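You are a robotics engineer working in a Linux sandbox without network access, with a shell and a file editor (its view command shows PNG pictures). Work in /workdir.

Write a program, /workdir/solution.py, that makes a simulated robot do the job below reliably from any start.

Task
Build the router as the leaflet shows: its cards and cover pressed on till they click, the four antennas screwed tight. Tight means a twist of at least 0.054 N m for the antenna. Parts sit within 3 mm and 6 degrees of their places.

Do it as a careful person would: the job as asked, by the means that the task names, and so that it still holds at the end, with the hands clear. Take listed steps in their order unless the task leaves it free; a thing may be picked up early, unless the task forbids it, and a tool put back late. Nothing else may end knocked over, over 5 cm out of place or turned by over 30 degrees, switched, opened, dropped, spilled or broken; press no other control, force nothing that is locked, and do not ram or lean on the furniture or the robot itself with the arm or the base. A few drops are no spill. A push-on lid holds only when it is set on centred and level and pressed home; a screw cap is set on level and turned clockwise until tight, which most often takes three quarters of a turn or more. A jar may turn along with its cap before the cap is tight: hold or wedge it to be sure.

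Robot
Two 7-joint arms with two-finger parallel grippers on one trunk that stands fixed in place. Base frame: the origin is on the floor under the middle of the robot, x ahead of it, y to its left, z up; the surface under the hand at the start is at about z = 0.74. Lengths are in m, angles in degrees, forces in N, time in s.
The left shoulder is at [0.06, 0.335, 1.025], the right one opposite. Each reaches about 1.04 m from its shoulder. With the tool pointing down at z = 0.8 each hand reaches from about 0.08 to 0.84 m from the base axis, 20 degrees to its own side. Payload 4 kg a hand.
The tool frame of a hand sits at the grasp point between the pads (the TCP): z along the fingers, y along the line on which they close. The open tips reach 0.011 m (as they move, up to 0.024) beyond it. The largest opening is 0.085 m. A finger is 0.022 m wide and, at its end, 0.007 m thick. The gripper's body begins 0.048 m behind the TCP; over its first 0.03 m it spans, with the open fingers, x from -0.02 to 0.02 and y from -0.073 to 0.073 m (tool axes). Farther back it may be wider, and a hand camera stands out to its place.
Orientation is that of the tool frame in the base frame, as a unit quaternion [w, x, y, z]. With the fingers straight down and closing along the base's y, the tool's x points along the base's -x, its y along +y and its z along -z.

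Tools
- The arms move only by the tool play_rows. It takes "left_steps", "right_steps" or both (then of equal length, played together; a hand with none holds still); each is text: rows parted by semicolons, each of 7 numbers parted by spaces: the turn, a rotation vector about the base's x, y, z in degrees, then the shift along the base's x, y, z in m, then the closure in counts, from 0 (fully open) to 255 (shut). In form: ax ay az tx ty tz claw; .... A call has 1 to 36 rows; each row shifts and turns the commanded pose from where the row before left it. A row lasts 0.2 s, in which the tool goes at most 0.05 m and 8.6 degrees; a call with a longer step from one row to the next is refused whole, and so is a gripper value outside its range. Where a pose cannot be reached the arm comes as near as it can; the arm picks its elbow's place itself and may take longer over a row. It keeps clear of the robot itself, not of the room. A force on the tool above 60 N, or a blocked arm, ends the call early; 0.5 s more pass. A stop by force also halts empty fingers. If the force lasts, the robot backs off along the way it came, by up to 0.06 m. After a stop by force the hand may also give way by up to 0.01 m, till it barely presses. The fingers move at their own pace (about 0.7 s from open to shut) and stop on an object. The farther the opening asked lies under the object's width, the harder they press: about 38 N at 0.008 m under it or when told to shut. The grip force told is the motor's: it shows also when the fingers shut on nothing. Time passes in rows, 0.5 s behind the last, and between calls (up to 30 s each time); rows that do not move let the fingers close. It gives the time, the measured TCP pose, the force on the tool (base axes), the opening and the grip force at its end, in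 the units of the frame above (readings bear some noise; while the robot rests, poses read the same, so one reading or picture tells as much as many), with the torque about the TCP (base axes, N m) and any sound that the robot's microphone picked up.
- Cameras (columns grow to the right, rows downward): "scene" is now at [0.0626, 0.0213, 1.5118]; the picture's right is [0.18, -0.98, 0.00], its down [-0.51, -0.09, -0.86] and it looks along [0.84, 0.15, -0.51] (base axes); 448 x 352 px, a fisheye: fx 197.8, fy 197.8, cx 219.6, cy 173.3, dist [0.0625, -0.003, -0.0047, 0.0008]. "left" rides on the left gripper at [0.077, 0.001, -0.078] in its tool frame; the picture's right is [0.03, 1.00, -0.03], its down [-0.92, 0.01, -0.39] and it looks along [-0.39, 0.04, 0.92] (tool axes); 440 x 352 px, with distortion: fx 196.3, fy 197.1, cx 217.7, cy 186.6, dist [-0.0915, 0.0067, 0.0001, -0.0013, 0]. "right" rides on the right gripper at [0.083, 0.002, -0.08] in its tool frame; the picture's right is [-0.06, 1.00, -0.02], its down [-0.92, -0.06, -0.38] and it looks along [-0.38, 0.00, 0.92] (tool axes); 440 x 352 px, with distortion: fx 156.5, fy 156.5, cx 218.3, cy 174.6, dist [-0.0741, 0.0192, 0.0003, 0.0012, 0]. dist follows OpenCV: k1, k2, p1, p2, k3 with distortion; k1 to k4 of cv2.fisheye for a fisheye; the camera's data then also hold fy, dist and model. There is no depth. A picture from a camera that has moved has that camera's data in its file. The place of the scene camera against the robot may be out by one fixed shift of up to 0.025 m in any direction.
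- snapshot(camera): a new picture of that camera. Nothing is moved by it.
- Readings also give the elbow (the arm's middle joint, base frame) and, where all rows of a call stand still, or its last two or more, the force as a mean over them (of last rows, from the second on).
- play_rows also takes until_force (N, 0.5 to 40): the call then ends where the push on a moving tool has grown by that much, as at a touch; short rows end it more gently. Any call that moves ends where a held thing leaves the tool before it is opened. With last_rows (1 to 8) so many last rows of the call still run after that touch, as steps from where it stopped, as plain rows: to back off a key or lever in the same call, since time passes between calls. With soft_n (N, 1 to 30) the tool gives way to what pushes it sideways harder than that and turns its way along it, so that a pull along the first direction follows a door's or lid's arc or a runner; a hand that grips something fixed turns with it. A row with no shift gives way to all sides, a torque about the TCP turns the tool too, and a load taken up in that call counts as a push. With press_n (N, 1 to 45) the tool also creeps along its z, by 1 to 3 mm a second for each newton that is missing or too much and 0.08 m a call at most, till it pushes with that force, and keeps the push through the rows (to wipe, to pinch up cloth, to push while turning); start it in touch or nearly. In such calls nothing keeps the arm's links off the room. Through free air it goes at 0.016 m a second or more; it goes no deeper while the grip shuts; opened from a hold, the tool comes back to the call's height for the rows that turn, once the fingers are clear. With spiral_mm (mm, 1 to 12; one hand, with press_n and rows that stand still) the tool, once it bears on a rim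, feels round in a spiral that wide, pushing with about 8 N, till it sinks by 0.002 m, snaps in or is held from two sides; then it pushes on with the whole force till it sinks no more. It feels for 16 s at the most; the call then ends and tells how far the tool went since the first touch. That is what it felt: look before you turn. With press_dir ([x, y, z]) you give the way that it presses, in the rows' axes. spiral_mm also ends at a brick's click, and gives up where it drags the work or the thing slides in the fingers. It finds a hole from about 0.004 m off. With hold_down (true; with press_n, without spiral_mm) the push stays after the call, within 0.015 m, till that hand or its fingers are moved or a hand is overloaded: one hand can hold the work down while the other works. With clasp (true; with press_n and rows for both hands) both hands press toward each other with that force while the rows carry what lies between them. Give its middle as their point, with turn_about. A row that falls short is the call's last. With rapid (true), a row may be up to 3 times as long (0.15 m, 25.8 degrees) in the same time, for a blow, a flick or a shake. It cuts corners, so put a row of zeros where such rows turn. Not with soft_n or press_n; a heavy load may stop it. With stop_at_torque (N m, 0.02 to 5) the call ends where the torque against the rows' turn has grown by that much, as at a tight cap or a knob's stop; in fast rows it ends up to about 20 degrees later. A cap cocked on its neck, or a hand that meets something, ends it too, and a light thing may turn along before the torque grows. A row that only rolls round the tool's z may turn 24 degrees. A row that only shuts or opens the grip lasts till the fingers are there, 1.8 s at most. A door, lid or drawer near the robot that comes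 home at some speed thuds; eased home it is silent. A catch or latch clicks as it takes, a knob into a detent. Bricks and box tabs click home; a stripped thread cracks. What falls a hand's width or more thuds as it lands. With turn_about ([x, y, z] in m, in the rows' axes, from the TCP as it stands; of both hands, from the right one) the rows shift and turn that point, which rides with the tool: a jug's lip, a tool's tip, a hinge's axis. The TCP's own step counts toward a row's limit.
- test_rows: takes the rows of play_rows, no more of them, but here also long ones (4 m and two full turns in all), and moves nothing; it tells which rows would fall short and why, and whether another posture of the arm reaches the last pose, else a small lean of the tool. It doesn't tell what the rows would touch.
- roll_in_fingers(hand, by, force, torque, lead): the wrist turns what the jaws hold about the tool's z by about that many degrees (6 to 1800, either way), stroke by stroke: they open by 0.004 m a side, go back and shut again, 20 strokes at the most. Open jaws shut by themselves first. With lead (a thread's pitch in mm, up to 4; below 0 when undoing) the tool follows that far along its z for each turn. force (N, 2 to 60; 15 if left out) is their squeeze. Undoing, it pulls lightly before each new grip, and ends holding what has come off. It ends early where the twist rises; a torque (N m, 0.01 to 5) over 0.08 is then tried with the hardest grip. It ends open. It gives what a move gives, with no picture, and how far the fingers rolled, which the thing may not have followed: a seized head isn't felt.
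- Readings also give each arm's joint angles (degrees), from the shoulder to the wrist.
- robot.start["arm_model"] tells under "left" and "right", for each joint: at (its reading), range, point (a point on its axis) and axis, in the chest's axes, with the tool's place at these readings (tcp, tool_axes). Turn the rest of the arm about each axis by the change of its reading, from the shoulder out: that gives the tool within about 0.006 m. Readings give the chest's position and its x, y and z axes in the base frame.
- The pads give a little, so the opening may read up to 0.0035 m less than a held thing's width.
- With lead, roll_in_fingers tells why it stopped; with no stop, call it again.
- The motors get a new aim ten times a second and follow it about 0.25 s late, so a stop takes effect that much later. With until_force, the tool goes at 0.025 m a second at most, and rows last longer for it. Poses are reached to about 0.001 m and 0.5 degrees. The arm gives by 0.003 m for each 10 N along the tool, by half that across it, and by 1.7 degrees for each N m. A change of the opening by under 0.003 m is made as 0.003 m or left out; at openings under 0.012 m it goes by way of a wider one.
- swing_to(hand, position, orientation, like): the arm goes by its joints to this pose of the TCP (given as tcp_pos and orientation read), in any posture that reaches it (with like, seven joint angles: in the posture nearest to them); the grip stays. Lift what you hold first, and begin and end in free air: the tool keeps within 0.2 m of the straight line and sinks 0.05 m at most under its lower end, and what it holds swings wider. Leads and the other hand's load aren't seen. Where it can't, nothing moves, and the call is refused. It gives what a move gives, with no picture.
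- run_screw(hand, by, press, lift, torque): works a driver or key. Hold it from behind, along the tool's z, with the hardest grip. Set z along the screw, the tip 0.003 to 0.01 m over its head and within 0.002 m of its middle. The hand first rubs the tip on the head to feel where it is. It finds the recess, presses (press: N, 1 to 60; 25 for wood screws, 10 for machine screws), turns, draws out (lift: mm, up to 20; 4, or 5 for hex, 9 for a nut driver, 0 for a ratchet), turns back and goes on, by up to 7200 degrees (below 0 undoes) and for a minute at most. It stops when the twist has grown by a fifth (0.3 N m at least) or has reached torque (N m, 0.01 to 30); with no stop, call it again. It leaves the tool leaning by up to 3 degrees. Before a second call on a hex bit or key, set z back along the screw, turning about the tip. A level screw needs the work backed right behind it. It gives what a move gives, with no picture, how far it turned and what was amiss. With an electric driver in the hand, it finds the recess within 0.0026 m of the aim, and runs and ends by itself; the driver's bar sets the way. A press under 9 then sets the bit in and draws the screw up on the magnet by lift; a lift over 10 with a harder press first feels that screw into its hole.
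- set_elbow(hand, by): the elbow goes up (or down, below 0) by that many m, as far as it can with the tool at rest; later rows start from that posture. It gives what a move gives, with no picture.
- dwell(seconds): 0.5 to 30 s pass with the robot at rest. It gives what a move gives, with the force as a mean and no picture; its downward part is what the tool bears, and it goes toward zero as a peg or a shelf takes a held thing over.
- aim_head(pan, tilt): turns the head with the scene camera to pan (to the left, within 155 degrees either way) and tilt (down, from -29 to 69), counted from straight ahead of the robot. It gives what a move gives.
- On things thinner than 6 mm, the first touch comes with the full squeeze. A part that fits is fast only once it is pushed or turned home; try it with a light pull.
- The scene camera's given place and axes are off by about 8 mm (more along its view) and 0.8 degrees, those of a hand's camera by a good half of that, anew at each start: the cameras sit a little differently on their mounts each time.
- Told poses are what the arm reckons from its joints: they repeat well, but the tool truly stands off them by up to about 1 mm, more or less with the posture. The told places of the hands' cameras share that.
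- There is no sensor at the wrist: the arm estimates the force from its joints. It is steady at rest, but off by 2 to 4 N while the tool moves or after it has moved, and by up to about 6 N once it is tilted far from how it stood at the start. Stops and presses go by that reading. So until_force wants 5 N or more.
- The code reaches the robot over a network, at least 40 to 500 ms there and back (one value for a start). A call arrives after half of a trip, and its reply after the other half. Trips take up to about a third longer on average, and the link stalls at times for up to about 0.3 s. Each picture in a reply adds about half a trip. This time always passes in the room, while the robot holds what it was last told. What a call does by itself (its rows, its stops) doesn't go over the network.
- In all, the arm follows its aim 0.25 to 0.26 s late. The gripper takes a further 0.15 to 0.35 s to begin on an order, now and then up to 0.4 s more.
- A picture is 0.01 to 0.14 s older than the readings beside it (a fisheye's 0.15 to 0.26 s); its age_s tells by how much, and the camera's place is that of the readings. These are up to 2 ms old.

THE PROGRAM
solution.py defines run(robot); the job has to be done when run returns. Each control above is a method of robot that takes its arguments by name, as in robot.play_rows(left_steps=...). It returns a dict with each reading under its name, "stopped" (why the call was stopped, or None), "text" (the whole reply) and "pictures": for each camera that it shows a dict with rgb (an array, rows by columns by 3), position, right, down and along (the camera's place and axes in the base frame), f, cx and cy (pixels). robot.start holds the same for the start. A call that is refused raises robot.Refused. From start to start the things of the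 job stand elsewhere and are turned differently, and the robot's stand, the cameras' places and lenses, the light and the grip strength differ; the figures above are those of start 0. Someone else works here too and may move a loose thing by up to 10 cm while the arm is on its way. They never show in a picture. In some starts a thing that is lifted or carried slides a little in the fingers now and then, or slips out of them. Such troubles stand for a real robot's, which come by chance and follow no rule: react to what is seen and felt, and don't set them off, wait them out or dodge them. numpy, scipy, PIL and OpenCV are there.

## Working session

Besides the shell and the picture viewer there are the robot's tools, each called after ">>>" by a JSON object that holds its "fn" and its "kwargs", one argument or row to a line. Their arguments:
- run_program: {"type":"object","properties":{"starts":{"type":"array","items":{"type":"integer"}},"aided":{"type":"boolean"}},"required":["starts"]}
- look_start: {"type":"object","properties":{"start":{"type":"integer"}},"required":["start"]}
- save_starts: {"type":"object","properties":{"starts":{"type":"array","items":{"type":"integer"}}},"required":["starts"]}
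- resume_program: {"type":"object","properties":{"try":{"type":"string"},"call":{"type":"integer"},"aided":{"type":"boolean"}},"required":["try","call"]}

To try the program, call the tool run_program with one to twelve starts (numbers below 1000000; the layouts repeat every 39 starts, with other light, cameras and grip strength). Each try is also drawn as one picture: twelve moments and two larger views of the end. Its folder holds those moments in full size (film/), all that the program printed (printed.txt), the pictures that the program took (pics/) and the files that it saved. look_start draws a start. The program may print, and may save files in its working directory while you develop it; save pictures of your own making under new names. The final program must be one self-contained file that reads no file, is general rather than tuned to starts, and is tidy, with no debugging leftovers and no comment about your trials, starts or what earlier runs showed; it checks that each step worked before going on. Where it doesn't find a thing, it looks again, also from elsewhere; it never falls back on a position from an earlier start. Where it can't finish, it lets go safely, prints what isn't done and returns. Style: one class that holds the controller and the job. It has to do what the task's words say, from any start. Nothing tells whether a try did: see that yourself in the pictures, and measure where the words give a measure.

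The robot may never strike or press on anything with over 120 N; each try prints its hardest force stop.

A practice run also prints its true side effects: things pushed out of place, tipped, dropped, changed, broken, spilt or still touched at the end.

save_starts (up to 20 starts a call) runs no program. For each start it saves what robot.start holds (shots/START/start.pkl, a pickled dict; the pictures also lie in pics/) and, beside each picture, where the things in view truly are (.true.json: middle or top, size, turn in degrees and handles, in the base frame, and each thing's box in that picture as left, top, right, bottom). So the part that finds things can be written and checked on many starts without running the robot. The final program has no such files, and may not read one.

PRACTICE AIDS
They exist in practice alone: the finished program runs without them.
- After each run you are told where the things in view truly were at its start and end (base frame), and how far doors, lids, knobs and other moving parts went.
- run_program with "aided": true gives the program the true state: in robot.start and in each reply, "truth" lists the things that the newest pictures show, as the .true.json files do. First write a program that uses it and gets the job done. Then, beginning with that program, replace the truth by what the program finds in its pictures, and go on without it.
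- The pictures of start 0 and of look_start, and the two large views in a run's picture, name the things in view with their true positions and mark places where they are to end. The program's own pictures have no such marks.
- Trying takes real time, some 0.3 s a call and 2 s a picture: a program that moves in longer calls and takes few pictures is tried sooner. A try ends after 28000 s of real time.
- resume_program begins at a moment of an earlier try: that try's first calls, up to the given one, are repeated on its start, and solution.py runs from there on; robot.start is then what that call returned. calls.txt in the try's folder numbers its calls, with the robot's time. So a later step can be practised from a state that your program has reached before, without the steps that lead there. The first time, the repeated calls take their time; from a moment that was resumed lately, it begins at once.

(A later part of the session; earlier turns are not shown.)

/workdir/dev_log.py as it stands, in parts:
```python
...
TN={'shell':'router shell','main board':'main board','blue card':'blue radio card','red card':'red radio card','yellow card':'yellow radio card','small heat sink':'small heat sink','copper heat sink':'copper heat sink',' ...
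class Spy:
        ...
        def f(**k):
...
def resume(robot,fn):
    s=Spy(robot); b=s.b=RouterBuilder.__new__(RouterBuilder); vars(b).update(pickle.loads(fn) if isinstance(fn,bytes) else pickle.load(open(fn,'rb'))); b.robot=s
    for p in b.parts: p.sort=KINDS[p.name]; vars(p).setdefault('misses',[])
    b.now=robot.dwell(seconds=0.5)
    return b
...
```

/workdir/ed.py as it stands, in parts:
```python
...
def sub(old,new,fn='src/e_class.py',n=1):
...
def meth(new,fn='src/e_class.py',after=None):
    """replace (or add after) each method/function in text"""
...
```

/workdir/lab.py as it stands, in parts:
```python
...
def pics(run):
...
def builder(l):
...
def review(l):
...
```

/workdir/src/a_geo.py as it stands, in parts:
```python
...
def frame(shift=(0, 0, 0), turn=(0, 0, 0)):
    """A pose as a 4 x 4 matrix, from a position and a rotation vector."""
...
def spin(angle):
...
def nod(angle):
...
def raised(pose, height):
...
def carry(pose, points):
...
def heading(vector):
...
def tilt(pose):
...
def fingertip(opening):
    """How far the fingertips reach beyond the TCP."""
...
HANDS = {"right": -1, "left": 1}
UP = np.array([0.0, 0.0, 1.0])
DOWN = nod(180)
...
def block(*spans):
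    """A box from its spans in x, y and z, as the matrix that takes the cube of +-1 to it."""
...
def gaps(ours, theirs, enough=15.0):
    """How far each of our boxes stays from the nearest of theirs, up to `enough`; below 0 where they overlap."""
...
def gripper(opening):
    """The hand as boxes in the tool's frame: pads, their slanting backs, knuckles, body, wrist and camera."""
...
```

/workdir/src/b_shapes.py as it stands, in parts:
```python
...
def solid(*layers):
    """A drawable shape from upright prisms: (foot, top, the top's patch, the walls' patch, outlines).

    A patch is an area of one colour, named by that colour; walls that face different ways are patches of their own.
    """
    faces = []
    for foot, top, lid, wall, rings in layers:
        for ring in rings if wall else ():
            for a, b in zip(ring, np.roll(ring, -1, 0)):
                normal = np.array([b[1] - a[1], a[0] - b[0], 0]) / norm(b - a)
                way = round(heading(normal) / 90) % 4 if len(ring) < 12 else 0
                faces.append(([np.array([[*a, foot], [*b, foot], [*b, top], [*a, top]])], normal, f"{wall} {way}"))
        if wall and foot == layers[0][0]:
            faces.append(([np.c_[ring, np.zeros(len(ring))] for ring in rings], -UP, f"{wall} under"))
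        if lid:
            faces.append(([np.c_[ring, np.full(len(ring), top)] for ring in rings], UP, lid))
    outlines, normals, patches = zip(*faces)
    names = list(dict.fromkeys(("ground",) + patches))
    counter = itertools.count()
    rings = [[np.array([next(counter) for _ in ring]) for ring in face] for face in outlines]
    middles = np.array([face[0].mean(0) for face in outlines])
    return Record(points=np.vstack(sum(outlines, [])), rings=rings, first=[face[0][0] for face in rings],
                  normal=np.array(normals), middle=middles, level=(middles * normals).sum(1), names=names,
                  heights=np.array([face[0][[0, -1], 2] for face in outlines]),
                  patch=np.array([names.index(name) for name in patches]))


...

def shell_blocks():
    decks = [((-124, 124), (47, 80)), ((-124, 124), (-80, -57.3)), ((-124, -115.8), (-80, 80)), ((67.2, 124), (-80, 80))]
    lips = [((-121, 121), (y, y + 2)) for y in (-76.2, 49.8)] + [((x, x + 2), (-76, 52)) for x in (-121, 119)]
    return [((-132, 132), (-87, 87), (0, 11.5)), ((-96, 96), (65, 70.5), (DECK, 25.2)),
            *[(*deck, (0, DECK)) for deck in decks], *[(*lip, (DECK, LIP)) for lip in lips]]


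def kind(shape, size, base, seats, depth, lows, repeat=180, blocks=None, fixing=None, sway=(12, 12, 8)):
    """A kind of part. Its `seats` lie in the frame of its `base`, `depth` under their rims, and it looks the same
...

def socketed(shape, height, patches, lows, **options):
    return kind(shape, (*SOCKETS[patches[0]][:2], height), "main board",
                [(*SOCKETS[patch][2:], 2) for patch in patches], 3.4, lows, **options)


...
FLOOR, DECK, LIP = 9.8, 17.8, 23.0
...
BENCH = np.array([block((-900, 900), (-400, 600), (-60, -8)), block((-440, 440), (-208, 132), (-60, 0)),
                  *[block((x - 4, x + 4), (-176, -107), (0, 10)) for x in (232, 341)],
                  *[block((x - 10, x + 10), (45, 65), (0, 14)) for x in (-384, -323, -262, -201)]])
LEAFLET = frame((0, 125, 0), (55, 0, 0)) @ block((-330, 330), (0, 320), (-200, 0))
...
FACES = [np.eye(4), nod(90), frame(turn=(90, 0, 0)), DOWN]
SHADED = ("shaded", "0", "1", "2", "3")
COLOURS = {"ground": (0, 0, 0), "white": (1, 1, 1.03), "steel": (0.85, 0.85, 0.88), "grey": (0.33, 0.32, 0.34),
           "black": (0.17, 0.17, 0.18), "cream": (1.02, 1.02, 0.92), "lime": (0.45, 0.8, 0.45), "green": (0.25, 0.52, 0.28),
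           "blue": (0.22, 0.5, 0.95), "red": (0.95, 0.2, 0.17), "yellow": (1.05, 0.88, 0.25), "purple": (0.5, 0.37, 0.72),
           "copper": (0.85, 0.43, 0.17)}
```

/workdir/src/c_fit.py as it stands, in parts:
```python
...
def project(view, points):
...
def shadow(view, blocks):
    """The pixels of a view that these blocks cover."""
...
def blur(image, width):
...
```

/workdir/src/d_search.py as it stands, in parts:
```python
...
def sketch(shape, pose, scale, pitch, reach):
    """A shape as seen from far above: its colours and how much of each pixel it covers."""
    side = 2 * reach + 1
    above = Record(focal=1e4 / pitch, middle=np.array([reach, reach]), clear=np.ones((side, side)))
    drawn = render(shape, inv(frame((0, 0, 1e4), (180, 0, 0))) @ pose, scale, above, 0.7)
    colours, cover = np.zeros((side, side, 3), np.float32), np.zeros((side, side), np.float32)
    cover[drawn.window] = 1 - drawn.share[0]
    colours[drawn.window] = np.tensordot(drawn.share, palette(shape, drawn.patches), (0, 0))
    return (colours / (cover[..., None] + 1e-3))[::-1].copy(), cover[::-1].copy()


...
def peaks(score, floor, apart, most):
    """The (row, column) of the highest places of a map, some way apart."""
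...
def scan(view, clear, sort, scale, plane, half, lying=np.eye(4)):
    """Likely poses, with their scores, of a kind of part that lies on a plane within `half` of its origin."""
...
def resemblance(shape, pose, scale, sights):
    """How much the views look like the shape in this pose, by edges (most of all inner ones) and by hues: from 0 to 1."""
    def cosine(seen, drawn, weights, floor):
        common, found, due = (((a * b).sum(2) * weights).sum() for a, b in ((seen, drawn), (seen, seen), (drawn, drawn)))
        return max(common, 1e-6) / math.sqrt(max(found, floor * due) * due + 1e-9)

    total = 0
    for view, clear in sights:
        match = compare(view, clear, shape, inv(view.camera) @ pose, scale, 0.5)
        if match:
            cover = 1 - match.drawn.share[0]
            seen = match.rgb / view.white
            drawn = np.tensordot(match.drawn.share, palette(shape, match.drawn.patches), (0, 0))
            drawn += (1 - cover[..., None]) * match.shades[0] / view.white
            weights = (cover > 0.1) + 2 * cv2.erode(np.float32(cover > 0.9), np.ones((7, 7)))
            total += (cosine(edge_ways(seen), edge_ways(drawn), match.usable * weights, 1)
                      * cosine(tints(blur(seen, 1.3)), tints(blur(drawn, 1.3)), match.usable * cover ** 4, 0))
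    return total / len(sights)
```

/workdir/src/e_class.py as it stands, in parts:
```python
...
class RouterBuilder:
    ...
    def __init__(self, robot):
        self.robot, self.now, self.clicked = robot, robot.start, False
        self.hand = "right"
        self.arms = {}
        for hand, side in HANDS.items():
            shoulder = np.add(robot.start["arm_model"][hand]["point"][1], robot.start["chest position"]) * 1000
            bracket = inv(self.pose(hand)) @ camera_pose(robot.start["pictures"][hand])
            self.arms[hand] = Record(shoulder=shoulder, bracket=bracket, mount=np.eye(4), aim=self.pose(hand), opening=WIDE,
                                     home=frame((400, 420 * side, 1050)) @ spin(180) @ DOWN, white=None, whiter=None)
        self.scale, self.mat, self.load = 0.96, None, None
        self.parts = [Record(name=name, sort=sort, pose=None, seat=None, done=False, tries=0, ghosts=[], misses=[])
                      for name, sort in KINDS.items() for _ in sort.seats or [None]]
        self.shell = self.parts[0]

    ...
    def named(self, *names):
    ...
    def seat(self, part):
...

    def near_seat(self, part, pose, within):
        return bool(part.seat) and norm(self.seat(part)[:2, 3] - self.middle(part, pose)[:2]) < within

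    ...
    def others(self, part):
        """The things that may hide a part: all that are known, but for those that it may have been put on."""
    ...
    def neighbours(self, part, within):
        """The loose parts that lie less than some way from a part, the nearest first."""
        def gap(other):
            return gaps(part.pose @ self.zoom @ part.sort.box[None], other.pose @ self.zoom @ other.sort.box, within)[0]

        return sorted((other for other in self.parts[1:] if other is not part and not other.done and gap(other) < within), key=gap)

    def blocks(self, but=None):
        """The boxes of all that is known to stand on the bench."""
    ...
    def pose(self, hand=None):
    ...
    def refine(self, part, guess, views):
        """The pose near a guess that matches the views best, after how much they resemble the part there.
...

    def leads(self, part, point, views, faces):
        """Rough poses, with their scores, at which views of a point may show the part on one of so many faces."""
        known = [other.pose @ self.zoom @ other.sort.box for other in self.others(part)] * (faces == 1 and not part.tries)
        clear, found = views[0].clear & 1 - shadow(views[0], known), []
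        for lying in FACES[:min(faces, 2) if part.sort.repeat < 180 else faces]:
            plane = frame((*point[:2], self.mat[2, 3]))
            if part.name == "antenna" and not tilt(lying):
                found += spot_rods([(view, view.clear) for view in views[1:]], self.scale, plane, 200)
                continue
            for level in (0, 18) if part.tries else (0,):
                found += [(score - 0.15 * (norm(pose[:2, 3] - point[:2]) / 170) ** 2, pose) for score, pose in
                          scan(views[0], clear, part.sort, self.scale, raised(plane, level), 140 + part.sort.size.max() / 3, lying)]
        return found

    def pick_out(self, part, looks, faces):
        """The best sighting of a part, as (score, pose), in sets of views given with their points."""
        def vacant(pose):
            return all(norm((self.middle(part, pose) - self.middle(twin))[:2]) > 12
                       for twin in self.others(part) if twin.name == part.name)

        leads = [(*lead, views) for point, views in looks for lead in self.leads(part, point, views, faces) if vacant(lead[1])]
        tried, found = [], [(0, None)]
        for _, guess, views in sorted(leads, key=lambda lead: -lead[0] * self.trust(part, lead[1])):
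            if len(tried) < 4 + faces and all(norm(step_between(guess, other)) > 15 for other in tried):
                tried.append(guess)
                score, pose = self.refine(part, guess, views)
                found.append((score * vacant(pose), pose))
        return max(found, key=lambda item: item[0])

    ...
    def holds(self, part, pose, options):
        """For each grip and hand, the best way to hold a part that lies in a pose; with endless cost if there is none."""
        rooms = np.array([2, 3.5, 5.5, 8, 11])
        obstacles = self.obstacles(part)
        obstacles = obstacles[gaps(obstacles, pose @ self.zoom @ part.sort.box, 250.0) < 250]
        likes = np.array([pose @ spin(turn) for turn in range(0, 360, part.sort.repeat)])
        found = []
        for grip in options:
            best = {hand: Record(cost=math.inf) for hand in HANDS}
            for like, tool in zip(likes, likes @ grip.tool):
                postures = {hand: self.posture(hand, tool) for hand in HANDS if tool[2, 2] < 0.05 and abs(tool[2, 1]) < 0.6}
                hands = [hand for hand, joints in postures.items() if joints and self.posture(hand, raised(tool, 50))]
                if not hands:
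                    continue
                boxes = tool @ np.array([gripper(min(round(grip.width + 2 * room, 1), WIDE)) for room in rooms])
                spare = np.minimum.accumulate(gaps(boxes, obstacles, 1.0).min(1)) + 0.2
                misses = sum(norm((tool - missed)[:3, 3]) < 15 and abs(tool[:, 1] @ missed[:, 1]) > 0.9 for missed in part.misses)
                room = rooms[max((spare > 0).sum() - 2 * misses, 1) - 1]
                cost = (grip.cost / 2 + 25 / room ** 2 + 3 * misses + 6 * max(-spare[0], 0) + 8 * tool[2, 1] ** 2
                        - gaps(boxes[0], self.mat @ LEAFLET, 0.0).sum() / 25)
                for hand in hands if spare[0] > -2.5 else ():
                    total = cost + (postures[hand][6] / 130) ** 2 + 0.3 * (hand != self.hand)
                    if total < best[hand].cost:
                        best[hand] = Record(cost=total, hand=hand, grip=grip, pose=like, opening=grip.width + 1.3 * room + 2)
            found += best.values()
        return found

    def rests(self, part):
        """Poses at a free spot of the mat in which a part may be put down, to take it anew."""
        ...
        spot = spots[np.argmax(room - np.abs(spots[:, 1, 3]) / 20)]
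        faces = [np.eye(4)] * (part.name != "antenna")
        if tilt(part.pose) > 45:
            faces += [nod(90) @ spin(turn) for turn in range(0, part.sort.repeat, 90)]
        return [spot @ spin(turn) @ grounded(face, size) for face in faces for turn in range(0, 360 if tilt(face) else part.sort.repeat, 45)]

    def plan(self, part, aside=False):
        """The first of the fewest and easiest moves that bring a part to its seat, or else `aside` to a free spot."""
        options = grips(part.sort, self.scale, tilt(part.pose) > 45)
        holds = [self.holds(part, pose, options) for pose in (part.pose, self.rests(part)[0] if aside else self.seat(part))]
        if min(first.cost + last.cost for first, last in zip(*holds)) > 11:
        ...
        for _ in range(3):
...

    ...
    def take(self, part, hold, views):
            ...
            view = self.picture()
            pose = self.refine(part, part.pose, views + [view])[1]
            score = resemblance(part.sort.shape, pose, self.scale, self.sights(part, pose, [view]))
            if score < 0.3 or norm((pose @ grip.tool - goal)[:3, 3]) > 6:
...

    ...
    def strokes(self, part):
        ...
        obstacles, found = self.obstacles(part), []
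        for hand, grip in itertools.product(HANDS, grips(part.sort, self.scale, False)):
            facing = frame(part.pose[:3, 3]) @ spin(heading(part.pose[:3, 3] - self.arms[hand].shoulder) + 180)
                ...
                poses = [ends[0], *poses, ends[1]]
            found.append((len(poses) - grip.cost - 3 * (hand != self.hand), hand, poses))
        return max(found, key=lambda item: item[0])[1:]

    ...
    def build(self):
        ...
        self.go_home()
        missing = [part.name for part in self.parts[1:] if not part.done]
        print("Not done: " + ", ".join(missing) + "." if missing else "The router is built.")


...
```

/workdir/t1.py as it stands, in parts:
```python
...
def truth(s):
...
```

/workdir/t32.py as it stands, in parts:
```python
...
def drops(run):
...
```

View /workdir/v/a.png

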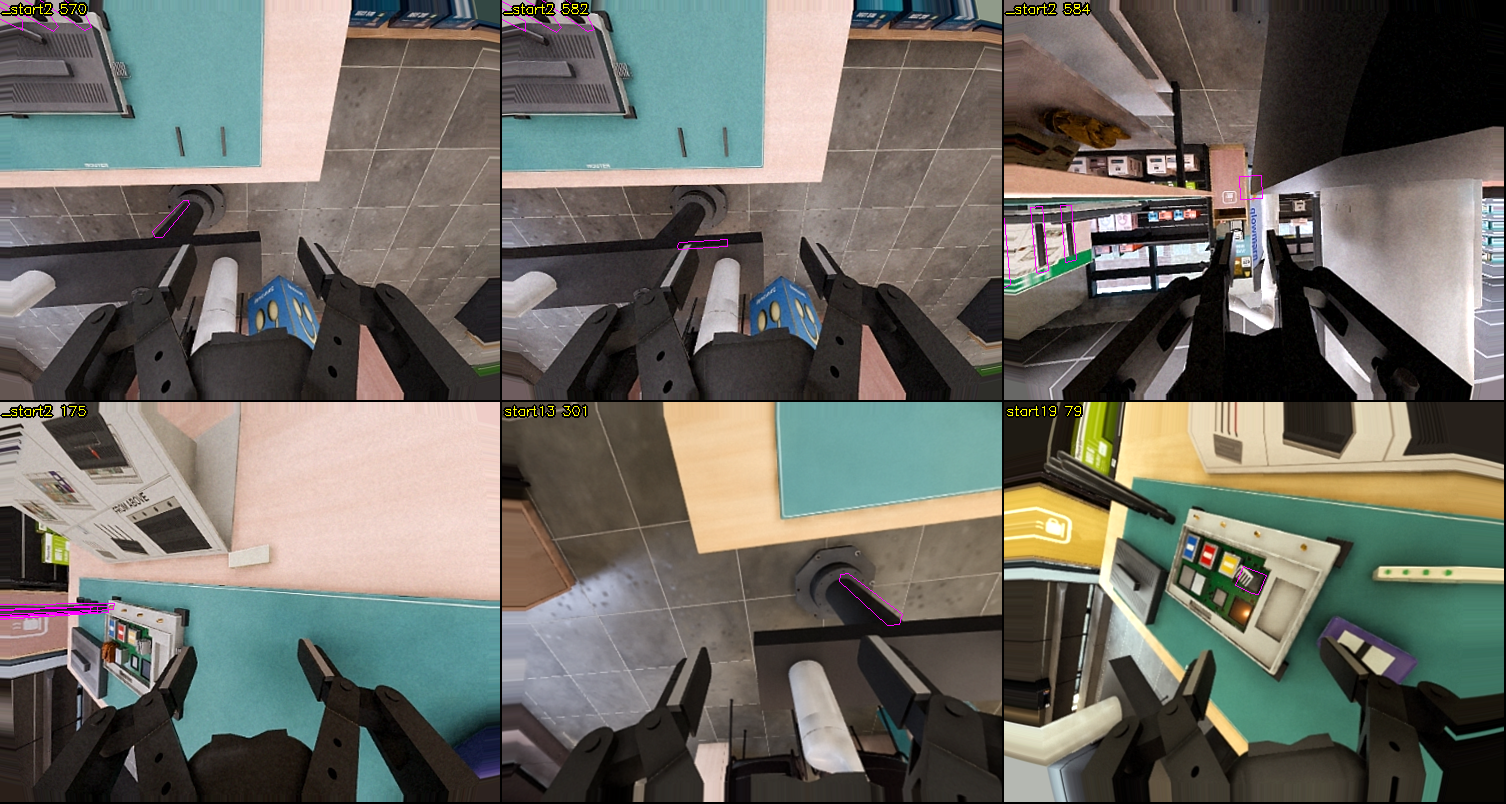

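```bash
cd /workdir && cp -r src src_019 && cat > e1.py <<'E'
from ed import *
meth('''
def grips(sort, scale):
    """Ways to hold a kind of part from above, as poses of the tool in its frame."""
    found = []
    for turn, lean, low, aside in itertools.product(range(0, sort.repeat, 90), range(-30, 51, 10), sort.lows, (0, -0.45, 0.45)):
        middle, half = extent(spin(-turn) @ sort.blocks[-1] * scale)
        sine, cosine = nod(lean)[[0, 2], 2]
        if not aside or aside * lean >= 0 and half[0] > 9:
            tip = middle[0] + aside * min(half[0], 24) - 12 * sine * cosine, middle[1], low * scale + 11 * abs(sine)
            cost = (lean / (14 if lean > 0 else 8)) ** 2 + (low - sort.lows[0]) / 2 + 8 * abs(aside)
            found.append(pinch(spin(turn) @ frame(tip) @ nod(lean), 2 * half[1], cost, True))
    return found


def corner_grips(sort, scale):
    """Ways to hold a kind of part from all round, which can turn it over but are too slight to fit it."""
    found = []
    sides = [spin(turn) for turn in range(0, sort.repeat, 90)] + [frame(turn=(turn, 0, 0)) for turn in (-90, 90)]
    for side, box, lean, bite in itertools.product(sides, sort.blocks, range(0, 360, 15), (8, 4)):
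        middle, half = extent(inv(side) @ box * scale)
        way = nod(lean)[:3, 2].round(6)
        if half[1] < 36:
            tip = middle + np.sign(way) * np.maximum(1.5 + 11 * np.abs(way[::-1]) - half, half - bite)
            found.append(pinch(side @ frame(tip) @ nod(lean), 2 * half[1], 10 - bite / 2, False))
    return found
''','src/b_shapes.py')
meth('''
def pinch(tip, width, cost, exact):
    """A grip, from a frame between the fingertips whose z points to the wrist."""
    return Record(tool=tip @ DOWN @ frame(-UP * fingertip(width)), width=width, cost=cost + width / 24, exact=exact)
''','src/b_shapes.py',after='socketed')
meth('''
def extent(box):
    """A box's middle, and half of its spans in x, y and z."""
    return box[:3, 3], np.abs(box[:3, :3]).sum(1)
''','src/a_geo.py',after='block')
meth('''
    def likes(self, part, pose):
        """The poses in which a part looks the same as in this one."""
        return np.array([pose @ spin(turn) for turn in range(0, 360, part.sort.repeat)])
''',after='top')
sub('''        likes = np.array([pose @ spin(turn) for turn in range(0, 360, part.sort.repeat)])
        found = []
''','''        likes, found = self.likes(part, pose), []
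''')
sub('''            pose = self.refine(part, part.pose, views + [view])[1]
''','''            pose = min(self.likes(part, self.refine(part, part.pose, views + [view])[1]), key=lambda like: norm(like - hold.pose))
''')
sub('''        faces = [np.eye(4)] * (part.name != "antenna")
        if tilt(part.pose) > 45:
            faces += [nod(90) @ spin(turn) for turn in range(0, part.sort.repeat, 90)]
''','''        faces = [np.eye(4)] + [nod(90) @ spin(turn) for turn in range(0, part.sort.repeat, 90) if tilt(part.pose) > 45]
''')
sub('''        options = grips(part.sort, self.scale, tilt(part.pose) > 45)
''','''        options = grips(part.sort, self.scale) + corner_grips(part.sort, self.scale) * (tilt(part.pose) > 45)
''')
sub("grips(part.sort, self.scale, False)","grips(part.sort, self.scale)")
E
python e1.py; python chk.py; grep -n "def plan" -A 18 src/e_class.py | head -5; python t14.py 019_start19:78,79,80:42,13,25:40 019_start54:133,134,135:4,-24,19:60 019_start13:203,204:58,92,7:90
```

```text
467:    def plan(self, part, aside=False):
468-        """The first of the fewest and easiest moves that bring a part to its seat, or else `aside` to a free spot."""
469-        options = grips(part.sort, self.scale) + corner_grips(part.sort, self.scale) * (tilt(part.pose) > 45)
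470-        holds = [self.holds(part, pose, options) for pose in (part.pose, self.rests(part)[0] if aside else self.seat(part))]
471-        if min(first.cost + last.cost for first, last in zip(*holds)) > 11:
```

View /workdir/v/a.png

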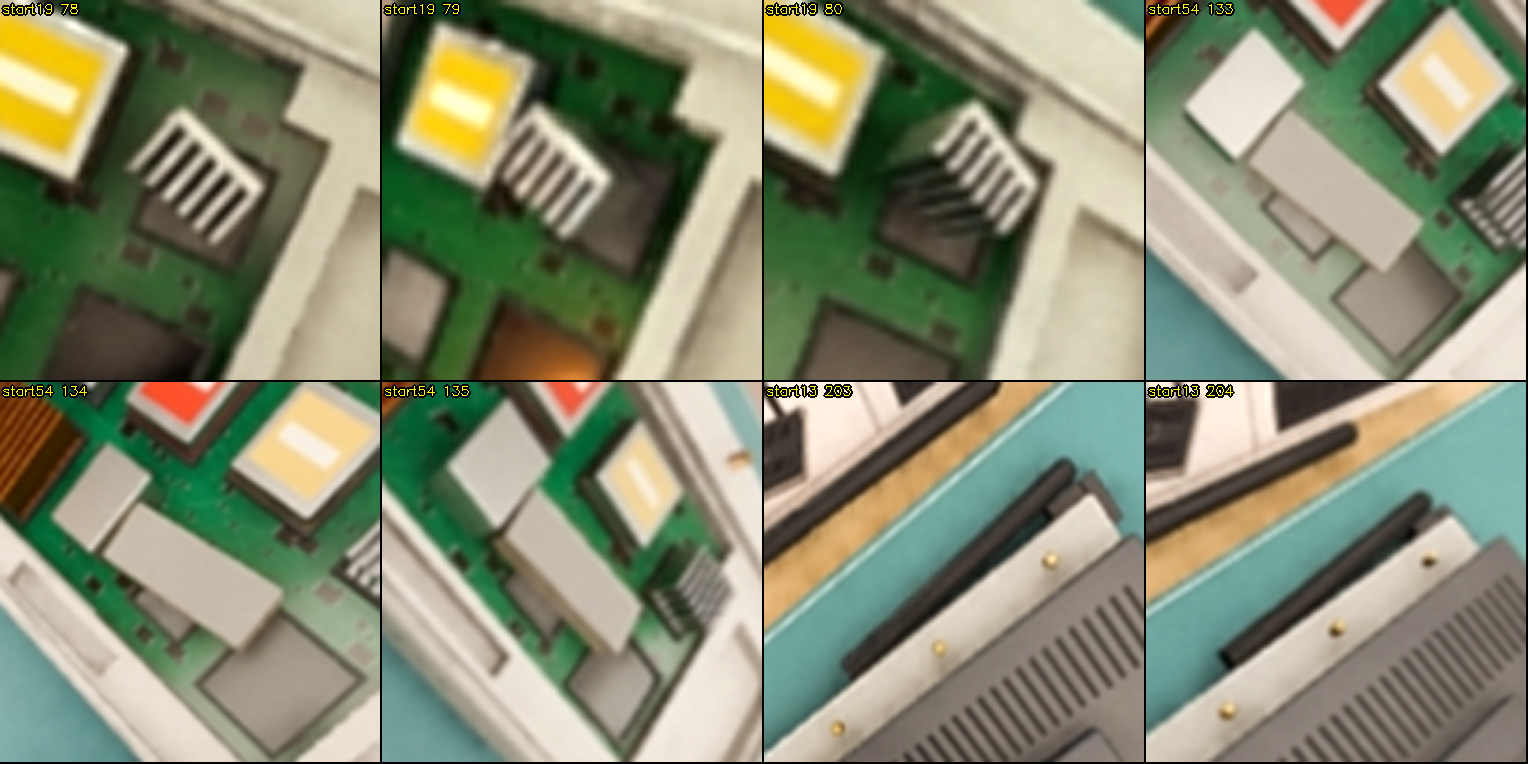

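```bash
cd /workdir && cat > e2.py <<'E'
from ed import *
meth('''
def palette(shape, pose):
    """The colour of each patch of a shape in a pose: what faces up is brightest."""
    light = 0.55 + 0.45 * np.maximum(shape.facing @ pose[2, :3], 0)
    return np.float32([COLOURS[name.split()[0]] for name in shape.names] * light[:, None])
''','src/d_search.py')
sub("palette(shape, drawn.patches)","palette(shape, pose)[drawn.patches]",'src/d_search.py')
sub("palette(shape, match.drawn.patches)","palette(shape, pose)[match.drawn.patches]",'src/d_search.py')
sub('''    return Record(points=np.vstack(sum(outlines, [])), rings=rings, first=[face[0][0] for face in rings],
                  normal=np.array(normals), middle=middles, level=(middles * normals).sum(1), names=names,
                  heights=np.array([face[0][[0, -1], 2] for face in outlines]),
                  patch=np.array([names.index(name) for name in patches]))''','''    normals, patch = np.array(normals), np.array([names.index(name) for name in patches])
    facing = [normals[patch == k].mean(0) * ("shaded" not in name) for k, name in enumerate(names) if k]
    return Record(points=np.vstack(sum(outlines, [])), rings=rings, first=[face[0][0] for face in rings],
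                  normal=normals, middle=middles, level=(middles * normals).sum(1), names=names, patch=patch,
                  heights=np.array([face[0][[0, -1], 2] for face in outlines]), facing=np.array([UP, *facing]))''','src/b_shapes.py')
sub('''SHADED = ("shaded", "0", "1", "2", "3")
''','','src/b_shapes.py')
sub('''        holds = [self.holds(part, pose, options) for pose in (part.pose, self.rests(part)[0] if aside else self.seat(part))]
''','''        holds = [self.holds(part, pose, options) for pose in (part.pose, self.rests(part)[0] if aside else self.seat(part))]
        for hold in holds[1]:
            hold.cost += 0 if aside or hold.grip.exact else math.inf
''')
sub("{hand: Record(cost=math.inf) for hand in HANDS}","{hand: Record(cost=math.inf, grip=grip) for hand in HANDS}")
E
python e2.py; python chk.py; grep -n "def trust" -A 9 src/e_class.py; cat t20.py t27.py
```

```text
281:    def trust(self, part, pose):
282-        """What a sighting is worth: less inside something else, where the leaflet may stand, or where it misled before."""
283-        boxes = pose @ self.zoom @ part.sort.blocks
284-        at_home = part.seat and norm((pose - self.seat(part))[:3, 3]) < 9
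285-        sunk = not at_home and gaps(boxes, np.array(self.blocks(part) + list(self.mat @ self.zoom @ BENCH[:2]))).min() < -4
286-        ghosts = sum(norm(self.middle(part, pose) - spot) < 15 for spot in part.ghosts)
287-        return 0.7 ** sunk * 0.85 ** ghosts * 0.9 ** (gaps(boxes, self.mat @ LEAFLET).min() < -25)
288-
289-    def refine(self, part, guess, views):
290-        """The pose near a guess that matches the views best, after how much they resemble the part there.
from lab import *
from multiprocessing import Pool
def job(run):
    L=pics(run); b=builder(L[15]); k=[15]; out=run+': '; t0=time.time()
    def lr(point,d,sides):
        n=2; v=[review(l) for l in L[k[0]:k[0]+n]]; k[0]+=n
        if k[0]>29: raise RuntimeError('more')
        return [v[0]]+v if len(sides)==3 else v
    b.look_round=lr
    po=b.pick_out; log=[]
    def pick(part,looks,faces):
        r=po(part,looks,faces); 
        T=[t for l in L[:30] for t in l['truth'] if t['name']==TN[part.name]]
        e=min(norm(np.array(t['centre'])*1000-b.middle(part,r[1])) for t in T) if r[1] is not None else -1
        log.append('%s%d %.2f/%.0f'%(part.name[:3],faces,r[0],e)); return r
    b.pick_out=pick
    try:
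        b.find(b.named("antenna"), [(-290, 30)])
        b.find(b.named("cover"), [(-280, -80)])
        b.find(b.named(*INSIDE), [(250, 70), (420, 70), (420, -120), (250, -120), (50, -150)])
    except RuntimeError as e: log.append(str(e))
    return out+' '.join(log)+' %.0fs'%(time.time()-t0)
if __name__=='__main__':
  with Pool(2) as pool: print('\n'.join(pool.map(job,['015_start%d'%s for s in (0,1,3,5,8,14)])))
# empty seats taken for seated parts? and seated results
from lab import *
from multiprocessing import Pool
def job(run):
    out=run[4:]+': ';emp='   empty:'; prev=None
    for n,b,p,views,l in seated(run,3):
        if p.name in('antenna','cover'): break
        if prev and prev[0]!=p.seat:
            keep=p.pose; sc,p.pose=b.refine(p,b.resting(p,p.pose),prev[1]); emp+=' %s %.2f%s'%(p.name[:3],sc,'!'*bool(b.sits(p))); p.pose=keep
        prev=p.seat,views
        sc,p.pose=b.refine(p,p.pose,views); e=inv(b.seat(p))@p.pose; t=near(l,p.name,p.pose); er=b.middle(p)-np.array(t['centre'])*1000
        if not b.sits(p) or sc<0.62 or t['tilt']>2: out+=' %s@%d %.2f %s(%.1f %.1f %.1f/%.0f) true tilt %d err %s'%(p.name[:3],n,sc,'ok' if b.sits(p) else 'NO',*e[:3,3],tilt(e),t['tilt'],er.round(1))
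    return out+'\n'+emp
if __name__=='__main__':
  with Pool(2) as pool: print('\n'.join(pool.map(job,['018_start%d'%s for s in (3,8,14,15,16,17,18)])))
```

```bash
cd /workdir && cat > e3.py <<'E'
from ed import *
meth('''
    def trust(self, part, pose):
        """What a sighting is worth: less inside something else, where the leaflet may stand, or where it misled before."""
        boxes, middle = pose @ self.zoom @ part.sort.blocks, self.middle(part, pose)
        fixed = [other.pose @ self.zoom @ other.sort.blocks for other in self.parts if other.done and other is not part]
        solids = np.concatenate([*fixed, self.mat @ self.zoom @ BENCH]), np.array(self.blocks(part))
        at_home = part.seat and norm((pose - self.seat(part))[:3, 3]) < 9 and tilt(pose) < 25
        sunk = 0 if at_home else sum(gaps(boxes, theirs).min() < -4 for theirs in solids)
        ghosts = sum(norm(middle - spot) < 15 for spot in part.ghosts)
        return self.over(BENCH[0], middle) * 0.7 ** sunk * 0.85 ** ghosts * 0.9 ** (gaps(boxes, self.mat @ LEAFLET).min() < -25)
''')
E
python - <<'E'
from lab import *
from t1 import truth
import json
print(sorted({t['name'] for s in range(20) for t in truth(s)}))
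E
grep -n "BENCH" src/*.py | cut -c1-150
```

```text
['antenna', 'backup battery', 'blue radio card', 'cooling fan', 'copper heat sink', 'light guide', 'main board', 'red radio card', 'router cover', 'router shell', 'small heat sink', 'teal router board', 'yellow radio card']
src/b_shapes.py:173:BENCH = np.array([block((-900, 900), (-400, 600), (-60, -8)), block((-440, 440), (-208, 132), (-60, 0)),
src/e_class.py:87:        return np.array(self.blocks(but) + [self.mat @ self.zoom @ box for box in [*BENCH, *unseen]])
src/e_class.py:277:        on_mat = np.abs(carry(inv(self.mat @ self.zoom @ BENCH[1]), middle)[:2]).max() < 1
src/e_class.py:285:        sunk = not at_home and gaps(boxes, np.array(self.blocks(part) + list(self.mat @ self.zoom @ BENCH[:2]))).min() < -4
src/e_class.py:460:        others = np.array(self.blocks(part) + list(self.mat @ self.zoom @ BENCH[2:]))
```

```bash
cd /workdir && sed -i 's/self.mat @ self.zoom @ BENCH\])/self.mat @ self.zoom @ BENCH[:2]])/' e3.py && cat >> e3.py <<'E'
meth('''
    def over(self, box, point):
        """Whether a point is over or under one of the bench's boxes."""
        return np.abs(carry(inv(self.mat @ self.zoom @ box), point)[:2]).max() < 1
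''',after='near_seat')
sub('''        on_mat = np.abs(carry(inv(self.mat @ self.zoom @ BENCH[1]), middle)[:2]).max() < 1
        floor = self.seat(part)[2, 3] if self.near_seat(part, pose, 8) else self.mat[2, 3] - 8 * self.scale * (not on_mat)
''','''        floor = self.mat[2, 3] - 8 * self.scale * (not self.over(MAT, middle))
        floor = self.seat(part)[2, 3] if self.near_seat(part, pose, 8) else floor
''')
sub("self.over(BENCH[0], middle)","self.over(TABLE, middle)")
sub("BENCH[:2]","[TABLE, MAT]")
sub("BENCH[2:]","RACKS")
sub("[*BENCH, *unseen]","[TABLE, MAT, *RACKS, *unseen]")
sub('''BENCH = np.array([block((-900, 900), (-400, 600), (-60, -8)), block((-440, 440), (-208, 132), (-60, 0)),
                  *[block((x - 4, x + 4), (-176, -107), (0, 10)) for x in (232, 341)],
                  *[block((x - 10, x + 10), (45, 65), (0, 14)) for x in (-384, -323, -262, -201)]])''',
'''TABLE, MAT = block((-620, 620), (-280, 450), (-60, -8)), block((-440, 440), (-208, 132), (-60, 0))
RACKS = [*[block((x - 4, x + 4), (-176, -107), (0, 10)) for x in (232, 341)],
         *[block((x - 10, x + 10), (45, 65), (0, 14)) for x in (-384, -323, -262, -201)]]''','src/b_shapes.py')
sub("seat=None, done=False,","seat=None, done=not sort.seats,")
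sub("for other in self.parts[1:] if other is not part and not other.done","for other in self.parts if other is not part and not other.done")
sub("for part in self.parts[1:] if not part.done","for part in self.parts if not part.done")
E
python e3.py; python chk.py; sed -i "s/    for p in b.parts: p.sort=KINDS\[p.name\]; vars(p).setdefault('misses',\[\])/&\n    b.shell.done=True/" lab.py dev_log.py
cat > t35.py <<'E'
# replay the first look after each drop, and the plan
from t32 import *
from multiprocessing import Pool
def hs(h): t=h.pose@h.grip.tool; return '%s%.0f/%.0f(%.0f)'%(h.hand[0].upper(),(180-tilt(t))*np.sign(t[2,0]+1e-3),h.grip.width,h.cost)
def plans(b,p):
    o=''
    for k in range(4):
        R=b.plan(p)
        if R.cost>1e9: return o+' NONE'
        o+=' '+hs(R.first)+'>'+hs(R.last)+'t%.0f'%tilt(R.last.pose); p.pose=R.last.pose
        if tilt(p.pose)<10: return o
    return o
def job(run):
    run=run.split('/')[-1]; L=pics(run); out=[]
    for name,n,rest in drops(run):
        if n+3>len(L): continue
        b=builder(L[n+2]); p=[p for p in b.named(name) if p.seat and not p.done]
        if not p: continue
        p=p[0]; T=[t for l in L[n:n+3] for t in l['truth'] if t['name']==TN[name] and all(q is p or q.pose is None or norm(b.middle(q)-np.array(t['centre'])*1000)>8 for q in b.named(name))]
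        if not T: continue
        views=[review(l) for l in L[n:n+3]]; point=b.middle(p); t0=time.time()
        score,pose=b.refine(p,p.pose,views)
        if score<(0.55 if b.near_seat(p,pose,8) else 0.66): score,pose=max((score+0.02,pose),b.pick_out(p,[(point,views)],4),key=lambda i:i[0])
        p.pose=pose; e=norm(b.middle(p)-np.array(T[0]['centre'])*1000); t1=time.time()
        if e>3 or score<0.62 or T[0]['tilt']>20: out.append('%s %s p%d true t%d got %.2f e%.0f t%.0f'%(run[9:],name[:5],n,T[0]['tilt'],score,e,tilt(pose))+plans(b,p)+' %.0f+%.0fs'%(t1-t0,time.time()-t1))
    return '\n'.join(out)
if __name__=='__main__':
  with Pool(2) as pool: print('\n'.join(pool.map(job,sys.argv[1:],1)))
E
time python t35.py runs/019_*
```

```text
13 batte p116 true t0 got 0.37 e1 t3 R3/67(2)>R0/67(2)t0 15+0s
13 anten p159 true t90 got 0.83 e1 t90 R21/12(8)>R-75/12(5)t0 5+3s
13 anten p203 true t90 got 0.13 e145 t0 R20/12(2)>R20/12(2)t0 6+0s
13 anten p335 true t90 got 0.80 e1 t90 L15/13(4)>L15/13(3)t90 R-15/12(4)>R75/12(5)t0 6+5s
19 small p78 true t88 got 0.65 e2 t85 L-27/22(5)>L60/22(5)t0 14+1s
19 light p157 true t90 got 0.87 e2 t90 R0/20(4)>R0/20(4)t90 R-45/56(4)>R45/56(5)t0 14+2s
2 yello p72 true t0 got 0.44 e104 t177 NONE 18+1s
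2 small p114 true t0 got 0.27 e198 t108 R-20/21(4)>R0/21(4)t90 R-30/21(4)>R60/21(5)t0 17+2s
2 light p174 true t90 got 0.72 e2 t90 R15/54(12)>R15/54(4)t90 R-30/54(4)>R60/54(6)t0 15+2s
2 cover p437 true t7 got 0.60 e1 t7 R-7/20(1)>R0/20(1)t0 19+0s
2 anten p449 true t33 got 0.28 e42 t0 L20/12(2)>L20/12(2)t0 5+0s
2 anten p519 true t98 got 0.74 e3 t99 R17/12(6)>R-90/12(5)t0 6+3s
2 anten p531 true t103 got 0.77 e2 t103 L-19/13(4)>L15/13(5)t90 R0/12(4)>R-90/12(4)t0 5+6s
4 light p114 true t90 got 0.90 e1 t90 R30/19(4)>R-60/19(4)t90 L-50/9(6)>L40/9(7)t0 16+2s
54 red c p57 true t23 got 0.43 e133 t175 NONE 23+1s
54 yello p98 true t0 got 0.57 e2 t0 L20/30(2)>L20/30(3)t0 22+0s
54 light p133 true t90 got 0.80 e1 t88 R-30/20(5)>R60/20(5)t90 L80/9(4)>L-10/9(3)t0 19+1s
54 cover p234 true t10 got 0.18 e228 t90 L-60/12(3)>L30/12(4)t90 R-70/20(2)>R20/20(2)t0 26+1s
54 anten p500 true t90 got 0.68 e3 t90 R45/35(12)>R-30/35(4)t90 R15/12(4)>R-75/12(4)t0 6+8s
6 blue  p46 true t0 got 0.41 e1 t0 R30/28(6)>R30/28(7)t0 23+0s
real	5m54.516s
user	10m50.434s
sys	0m2.095s
```

```bash
cd /workdir && cat > e4.py <<'E'
from ed import *
meth('''
def spot_rods(views, scale, plane, leans):
    """Likely poses, with their scores, of antennas that stand or lean on a plane: they are thin and dark in every view."""
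    pitch, half = 2.5, 80
    cells = np.stack(np.mgrid[:58, -half:half, -half:half][::-1], axis=-1) * pitch
    votes = np.ones(cells.shape[:3], np.float32)
    for view in views:
        green = blur(view.rgb[..., 1] / view.white[1], 0.7)
        side = 2 * round(view.focal / 11) + 1
        around = cv2.morphologyEx(green, cv2.MORPH_CLOSE, np.ones((side, side)))
        dark = np.where(view.clear, np.clip((1 - green / (around + 0.01)) * 2.2, 0, 1) * (green < 0.42), 0.4)
        pixels = np.float32(project(view, carry(plane, cells.reshape(-1, 2 * half, 3))))
        votes *= cv2.remap(np.float32(dark), pixels, None, cv2.INTER_LINEAR, borderValue=0.4).reshape(votes.shape)
    poses = [raised(spin(turn) @ nod(lean), lean / 12) for lean in leans for turn in np.linspace(0, 360, lean // 2 + 2)[1:]]
    lines = [np.rint(carry(pose, np.linspace(12 * UP, 134 * UP, 12) * scale) / pitch).astype(int) for pose in poses]
    scores = np.array([blur(np.mean([np.roll(votes[z], (-y, -x), (0, 1)) for x, y, z in line], axis=0), 0.8) for line in lines])
    best, which = scores.max(0) ** (2 / len(views)), scores.argmax(0)
    return [(best[spot], plane @ frame(cells[0][spot]) @ poses[which[spot]]) for spot in peaks(best, 0.1, 6, 8 + 2 * len(leans))]
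''','src/d_search.py')
meth('''
    def leads(self, part, point, views, faces):
        """Rough poses, with their scores, at which views of a point may show the part on one of so many faces."""
        plane, lyings, found = frame((*point[:2], self.mat[2, 3])), FACES[:faces], []
        if part.name == "antenna" and faces == 1:
            return spot_rods(views[1:], self.scale, plane, [0])
        if part.name == "antenna":
            lyings, found = FACES[1:2], spot_rods(views, self.scale, plane, range(0, 85, 7))
            found += [(score, pose @ frame(UP * part.sort.size[2] * self.scale) @ DOWN) for score, pose in found if tilt(pose) > 60]
        known = [other.pose @ self.zoom @ other.sort.box for other in self.others(part)] * (faces == 1 and not part.tries)
        clear = views[0].clear & 1 - shadow(views[0], known)
        for lying, level in itertools.product(lyings, (0, 18) if part.tries else (0,)):
            found += scan(views[0], clear, part.sort, self.scale, raised(plane, level), 140 + part.sort.size.max() / 3, lying)
        return [(score - 0.15 * (norm((self.middle(part, pose) - point)[:2]) / 170) ** 2, pose) for score, pose in found]
''')
meth('''
def shell_blocks():
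    decks = [((-124, 124), (47, 80)), ((-124, 124), (-80, -57.3)), ((-124, -115.8), (-80, 80)), ((67.2, 124), (-80, 80))]
    lips = [((-121, 121), (y, y + 2)) for y in (-76.2, 49.8)] + [((x, x + 2), (-76, 52)) for x in (-121, 119)]
    clamps = [((108 * x, 132 * x), (63 * y, 87 * y), (0, 11.5)) for x in (-1, 1) for y in (-1, 1)]
    return [((-124, 124), (-80, 80), (0, FLOOR)), ((-96, 96), (65, 70.5), (DECK, 25.2)), *clamps,
            *[(*deck, (0, DECK)) for deck in decks], *[(*lip, (DECK, LIP)) for lip in lips]]
''','src/b_shapes.py')
sub('''        if half[1] < 36:
            tip = middle + np.sign(way) * np.maximum(1.5 + 11 * np.abs(way[::-1]) - half, half - bite)
            found.append(pinch(side @ frame(tip) @ nod(lean), 2 * half[1], 10 - bite / 2, False))
    return found''','''        if half[1] < 36:
            tip = middle + np.sign(way) * np.maximum(1.5 + 11 * np.abs(way[::-1]) - half, half - bite)
            found.append(pinch(side @ frame(tip) @ nod(lean), 2 * half[1], 8 - bite / 2, False))
    return [grip for grip in found if gaps(grip.tool @ gripper(grip.width + 4), np.diag([scale] * 3 + [1]) @ sort.blocks).min() > 0]''','src/b_shapes.py')
sub('''            cost = (lean / (14 if lean > 0 else 8)) ** 2 + (low - sort.lows[0]) / 2 + 8 * abs(aside)
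            found.append(pinch(spin(turn) @ frame(tip) @ nod(lean), 2 * half[1], cost, True))
''','''            found.append(pinch(spin(turn) @ frame(tip) @ nod(lean), 2 * half[1], (low - sort.lows[0]) / 2 + 8 * abs(aside), True))
''','src/b_shapes.py')
meth('''
def awkwardness(tool):
    """The cost of a hand's lean: forward is easiest, and backward, with the camera low, hardest."""
    lean = heading((-tool[2, 2], tool[2, 0]))
    return (lean / (20 if lean > 0 else 12)) ** 2 + 10 * tool[2, 1] ** 2
''','src/a_geo.py',after='rising')
sub("6 * max(-spare[0], 0) + 8 * tool[2, 1] ** 2","6 * max(-spare[0], 0) + awkwardness(tool)")
sub("len(poses) - grip.cost - 3","len(poses) - 2 * awkwardness(grip.tool) - 3")
sub("-lead[0] * self.trust(part, lead[1]))","-lead[0] * self.trust(part, lead[1]) ** 0.7)")
E
python e4.py; python chk.py; time python t35.py runs/019_*
```

```text
13 anten p159 true t90 got 0.83 e1 t90 R-21/12(8)>R75/12(19)t0 6+1s
13 anten p203 true t90 got 0.35 e80 t90 R15/13(12)>R0/13(3)t90 L-30/12(9)>L60/12(12)t0 6+2s
13 anten p335 true t90 got 0.80 e1 t90 L15/13(3)>L15/13(3)t90 R-15/12(4)>R75/12(18)t0 7+2s
19 small p78 true t88 got 0.65 e2 t85 L-27/22(9)>L60/22(13)t0 16+1s
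19 light p157 true t90 got 0.87 e2 t90 R0/20(3)>R0/20(3)t90 L-30/56(10)>L60/56(14)t0 15+2s
2 yello p72 true t0 got 0.44 e104 t177 NONE 19+1s
2 light p174 true t90 got 0.72 e2 t90 R15/54(11)>R15/54(4)t90 R-30/54(10)>R60/54(14)t0 15+2s
2 cover p437 true t7 got 0.60 e1 t7 R7/20(1)>R0/20(1)t0 18+0s
2 anten p449 true t33 got 0.80 e1 t33 R23/12(2)>R-10/12(1)t0 5+0s
2 anten p519 true t98 got 0.74 e3 t99 L-17/12(5)>L90/12(25)t0 6+2s
2 anten p531 true t103 got 0.30 e163 t36 L26/12(2)>L-10/12(2)t0 5+0s
4 light p114 true t90 got 0.90 e1 t90 R0/19(3)>R0/19(3)t90 L-30/54(10)>L60/54(14)t0 15+2s
54 red c p57 true t23 got 0.43 e133 t175 NONE 22+1s
54 yello p98 true t0 got 0.58 e2 t0 L20/30(2)>L20/30(3)t0 20+0s
54 light p133 true t90 got 0.80 e1 t88 L-2/20(3)>L0/20(3)t90 L60/55(14)>L-30/55(10)t0 18+2s
54 cover p234 true t10 got 0.17 e11 t170 NONE 25+1s
54 anten p500 true t90 got 0.68 e3 t90 L15/12(16)>L0/12(3)t90 L-30/13(9)>L60/13(12)t0 4+3s

real	6m10.645s
user	11m22.916s
sys	0m3.556s
```

```bash
cd /workdir && cat > t36.py <<'E'
# t36.py run:pic:name  list leads and refinements
from lab import *
for a in sys.argv[1:]:
    run,n,name=a.split(':'); n=int(n); L=pics(run); b=builder(L[n+2]); p=[p for p in b.parts if name in p.name and p.seat and not p.done][0]
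    T=[t for l in L[n:n+3] for t in l['truth'] if t['name']==TN[p.name] and all(q is p or q.pose is None or norm(b.middle(q)-np.array(t['centre'])*1000)>8 for q in b.named(p.name))]
    c=np.array(T[0]['centre'])*1000; views=[review(l) for l in L[n:n+3]]; point=b.middle(p)
    ld=b.leads(p,point,views,4); b.leads=lambda *a:ld
    print(a,'leads',' '.join('%.2f*%.1f e%.0f t%.0f|'%(s,b.trust(p,q),norm(b.middle(p,q)-c),tilt(q)) for s,q in sorted(ld,key=lambda l:-l[0]) if norm(b.middle(p,q)-c)<25))
    rf=b.refine
    def f(p,g,v):
        s,q=rf(p,g,v); print('   %.2f e%.0f t%.0f > %.2f (%.2f) e%.0f t%.0f'%([l[0] for l in ld if l[1] is g][0],norm(b.middle(p,g)-c),tilt(g),s,b.trust(p,q),norm(b.middle(p,q)-c),tilt(q))); return s,q
    b.refine=f; b.pick_out(p,[(point,views)],4)
E
python t36.py 019_start13:203:ant 019_start2:531:ant 019_start54:234:cover 019_start54:57:red 019_start2:72:yell
```

```text
019_start13:203:ant leads 0.86*0.5 e8 t84| 0.86*0.5 e8 t96| 0.84*0.5 e14 t84| 0.84*0.5 e14 t96| 0.83*0.5 e8 t84| 0.83*0.5 e8 t96| 0.82*0.5 e20 t96| 0.82*0.5 e20 t84| 0.81*0.5 e18 t84| 0.81*0.5 e18 t96| 0.81*0.5 e24 t84| 0.81*0.5 e24 t96| 0.80*0.5 e14 t84| 0.80*0.5 e14 t96| 0.78*0.5 e23 t84| 0.78*0.5 e23 t96| 0.75*1.0 e3 t90| 0.75*0.5 e19 t90|
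   0.87 e103 t42 > 0.26 (0.90) e114 t51
   0.85 e99 t42 > 0.21 (0.90) e102 t46
   0.84 e97 t35 > 0.19 (0.90) e97 t41
   0.84 e97 t42 > 0.30 (0.90) e98 t48
   0.84 e93 t35 > 0.19 (0.90) e93 t37
   0.82 e101 t49 > 0.35 (1.00) e80 t90
   0.81 e95 t35 > 0.25 (0.90) e87 t34
   0.81 e92 t28 > 0.30 (0.90) e85 t17
019_start2:531:ant leads 0.84*0.5 e10 t77| 0.84*0.5 e10 t103| 0.79*0.5 e24 t77| 0.79*0.5 e24 t103| 0.75*0.5 e10 t84| 0.75*0.5 e10 t96| 0.63*0.4 e8 t90| 0.59*0.5 e19 t90|
   0.75 e244 t35 > 0.25 (0.63) e241 t27
   0.74 e173 t42 > 0.16 (0.63) e186 t43
   0.73 e168 t42 > 0.12 (0.63) e176 t36
   0.72 e253 t42 > 0.20 (0.90) e252 t43
   0.72 e164 t35 > 0.17 (0.63) e178 t36
   0.71 e162 t35 > 0.04 (0.90) e159 t0
   0.71 e237 t28 > 0.28 (0.90) e234 t25
   0.69 e166 t35 > 0.30 (0.90) e163 t36
019_start54:234:cover leads 0.53*0.5 e11 t0| 0.51*0.5 e8 t0| 0.47*0.5 e13 t180| 0.43*0.7 e8 t180|
   0.57 e97 t90 > 0.05 (1.00) e98 t90
   0.55 e115 t90 > 0.03 (1.00) e97 t90
   0.47 e67 t90 > 0.07 (1.00) e72 t90
   0.41 e234 t90 > 0.11 (1.00) e240 t90
   0.40 e236 t90 > 0.11 (1.00) e241 t90
   0.40 e153 t90 > 0.02 (0.70) e158 t95
   0.44 e147 t90 > 0.03 (0.70) e154 t95
   0.43 e8 t180 > 0.17 (0.70) e11 t170
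019_start54:57:red leads 0.42*0.5 e9 t90| 0.42*0.5 e23 t0| 0.37*1.0 e17 t90| 0.34*0.5 e12 t90| 0.33*1.0 e1 t0| 0.20*0.5 e21 t180| 0.15*1.0 e5 t180|
   0.56 e128 t180 > 0.42 (0.49) e133 t172
   0.44 e129 t0 > 0.21 (1.00) e131 t7
   0.44 e118 t90 > 0.13 (0.49) e118 t90
   0.72 e134 t180 > 0.43 (0.49) e133 t175
   0.37 e17 t90 > 0.17 (1.00) e20 t89
   0.35 e150 t90 > 0.05 (0.90) e154 t90
   0.34 e153 t90 > 0.05 (0.90) e161 t90
   0.34 e136 t90 > 0.05 (0.90) e142 t90
019_start2:72:yell leads 0.73*0.5 e6 t0| 0.31*0.5 e6 t180|
   0.64 e99 t180 > 0.44 (0.49) e104 t177
   0.52 e99 t90 > 0.10 (1.00) e105 t90
   0.52 e99 t90 > 0.10 (1.00) e105 t90
   0.52 e89 t90 > 0.11 (1.00) e96 t90
   0.52 e89 t90 > 0.11 (1.00) e96 t90
   0.82 e107 t180 > 0.43 (0.49) e104 t176
   0.49 e83 t90 > 0.15 (1.00) e96 t90
   0.49 e83 t90 > 0.15 (1.00) e96 t90
```

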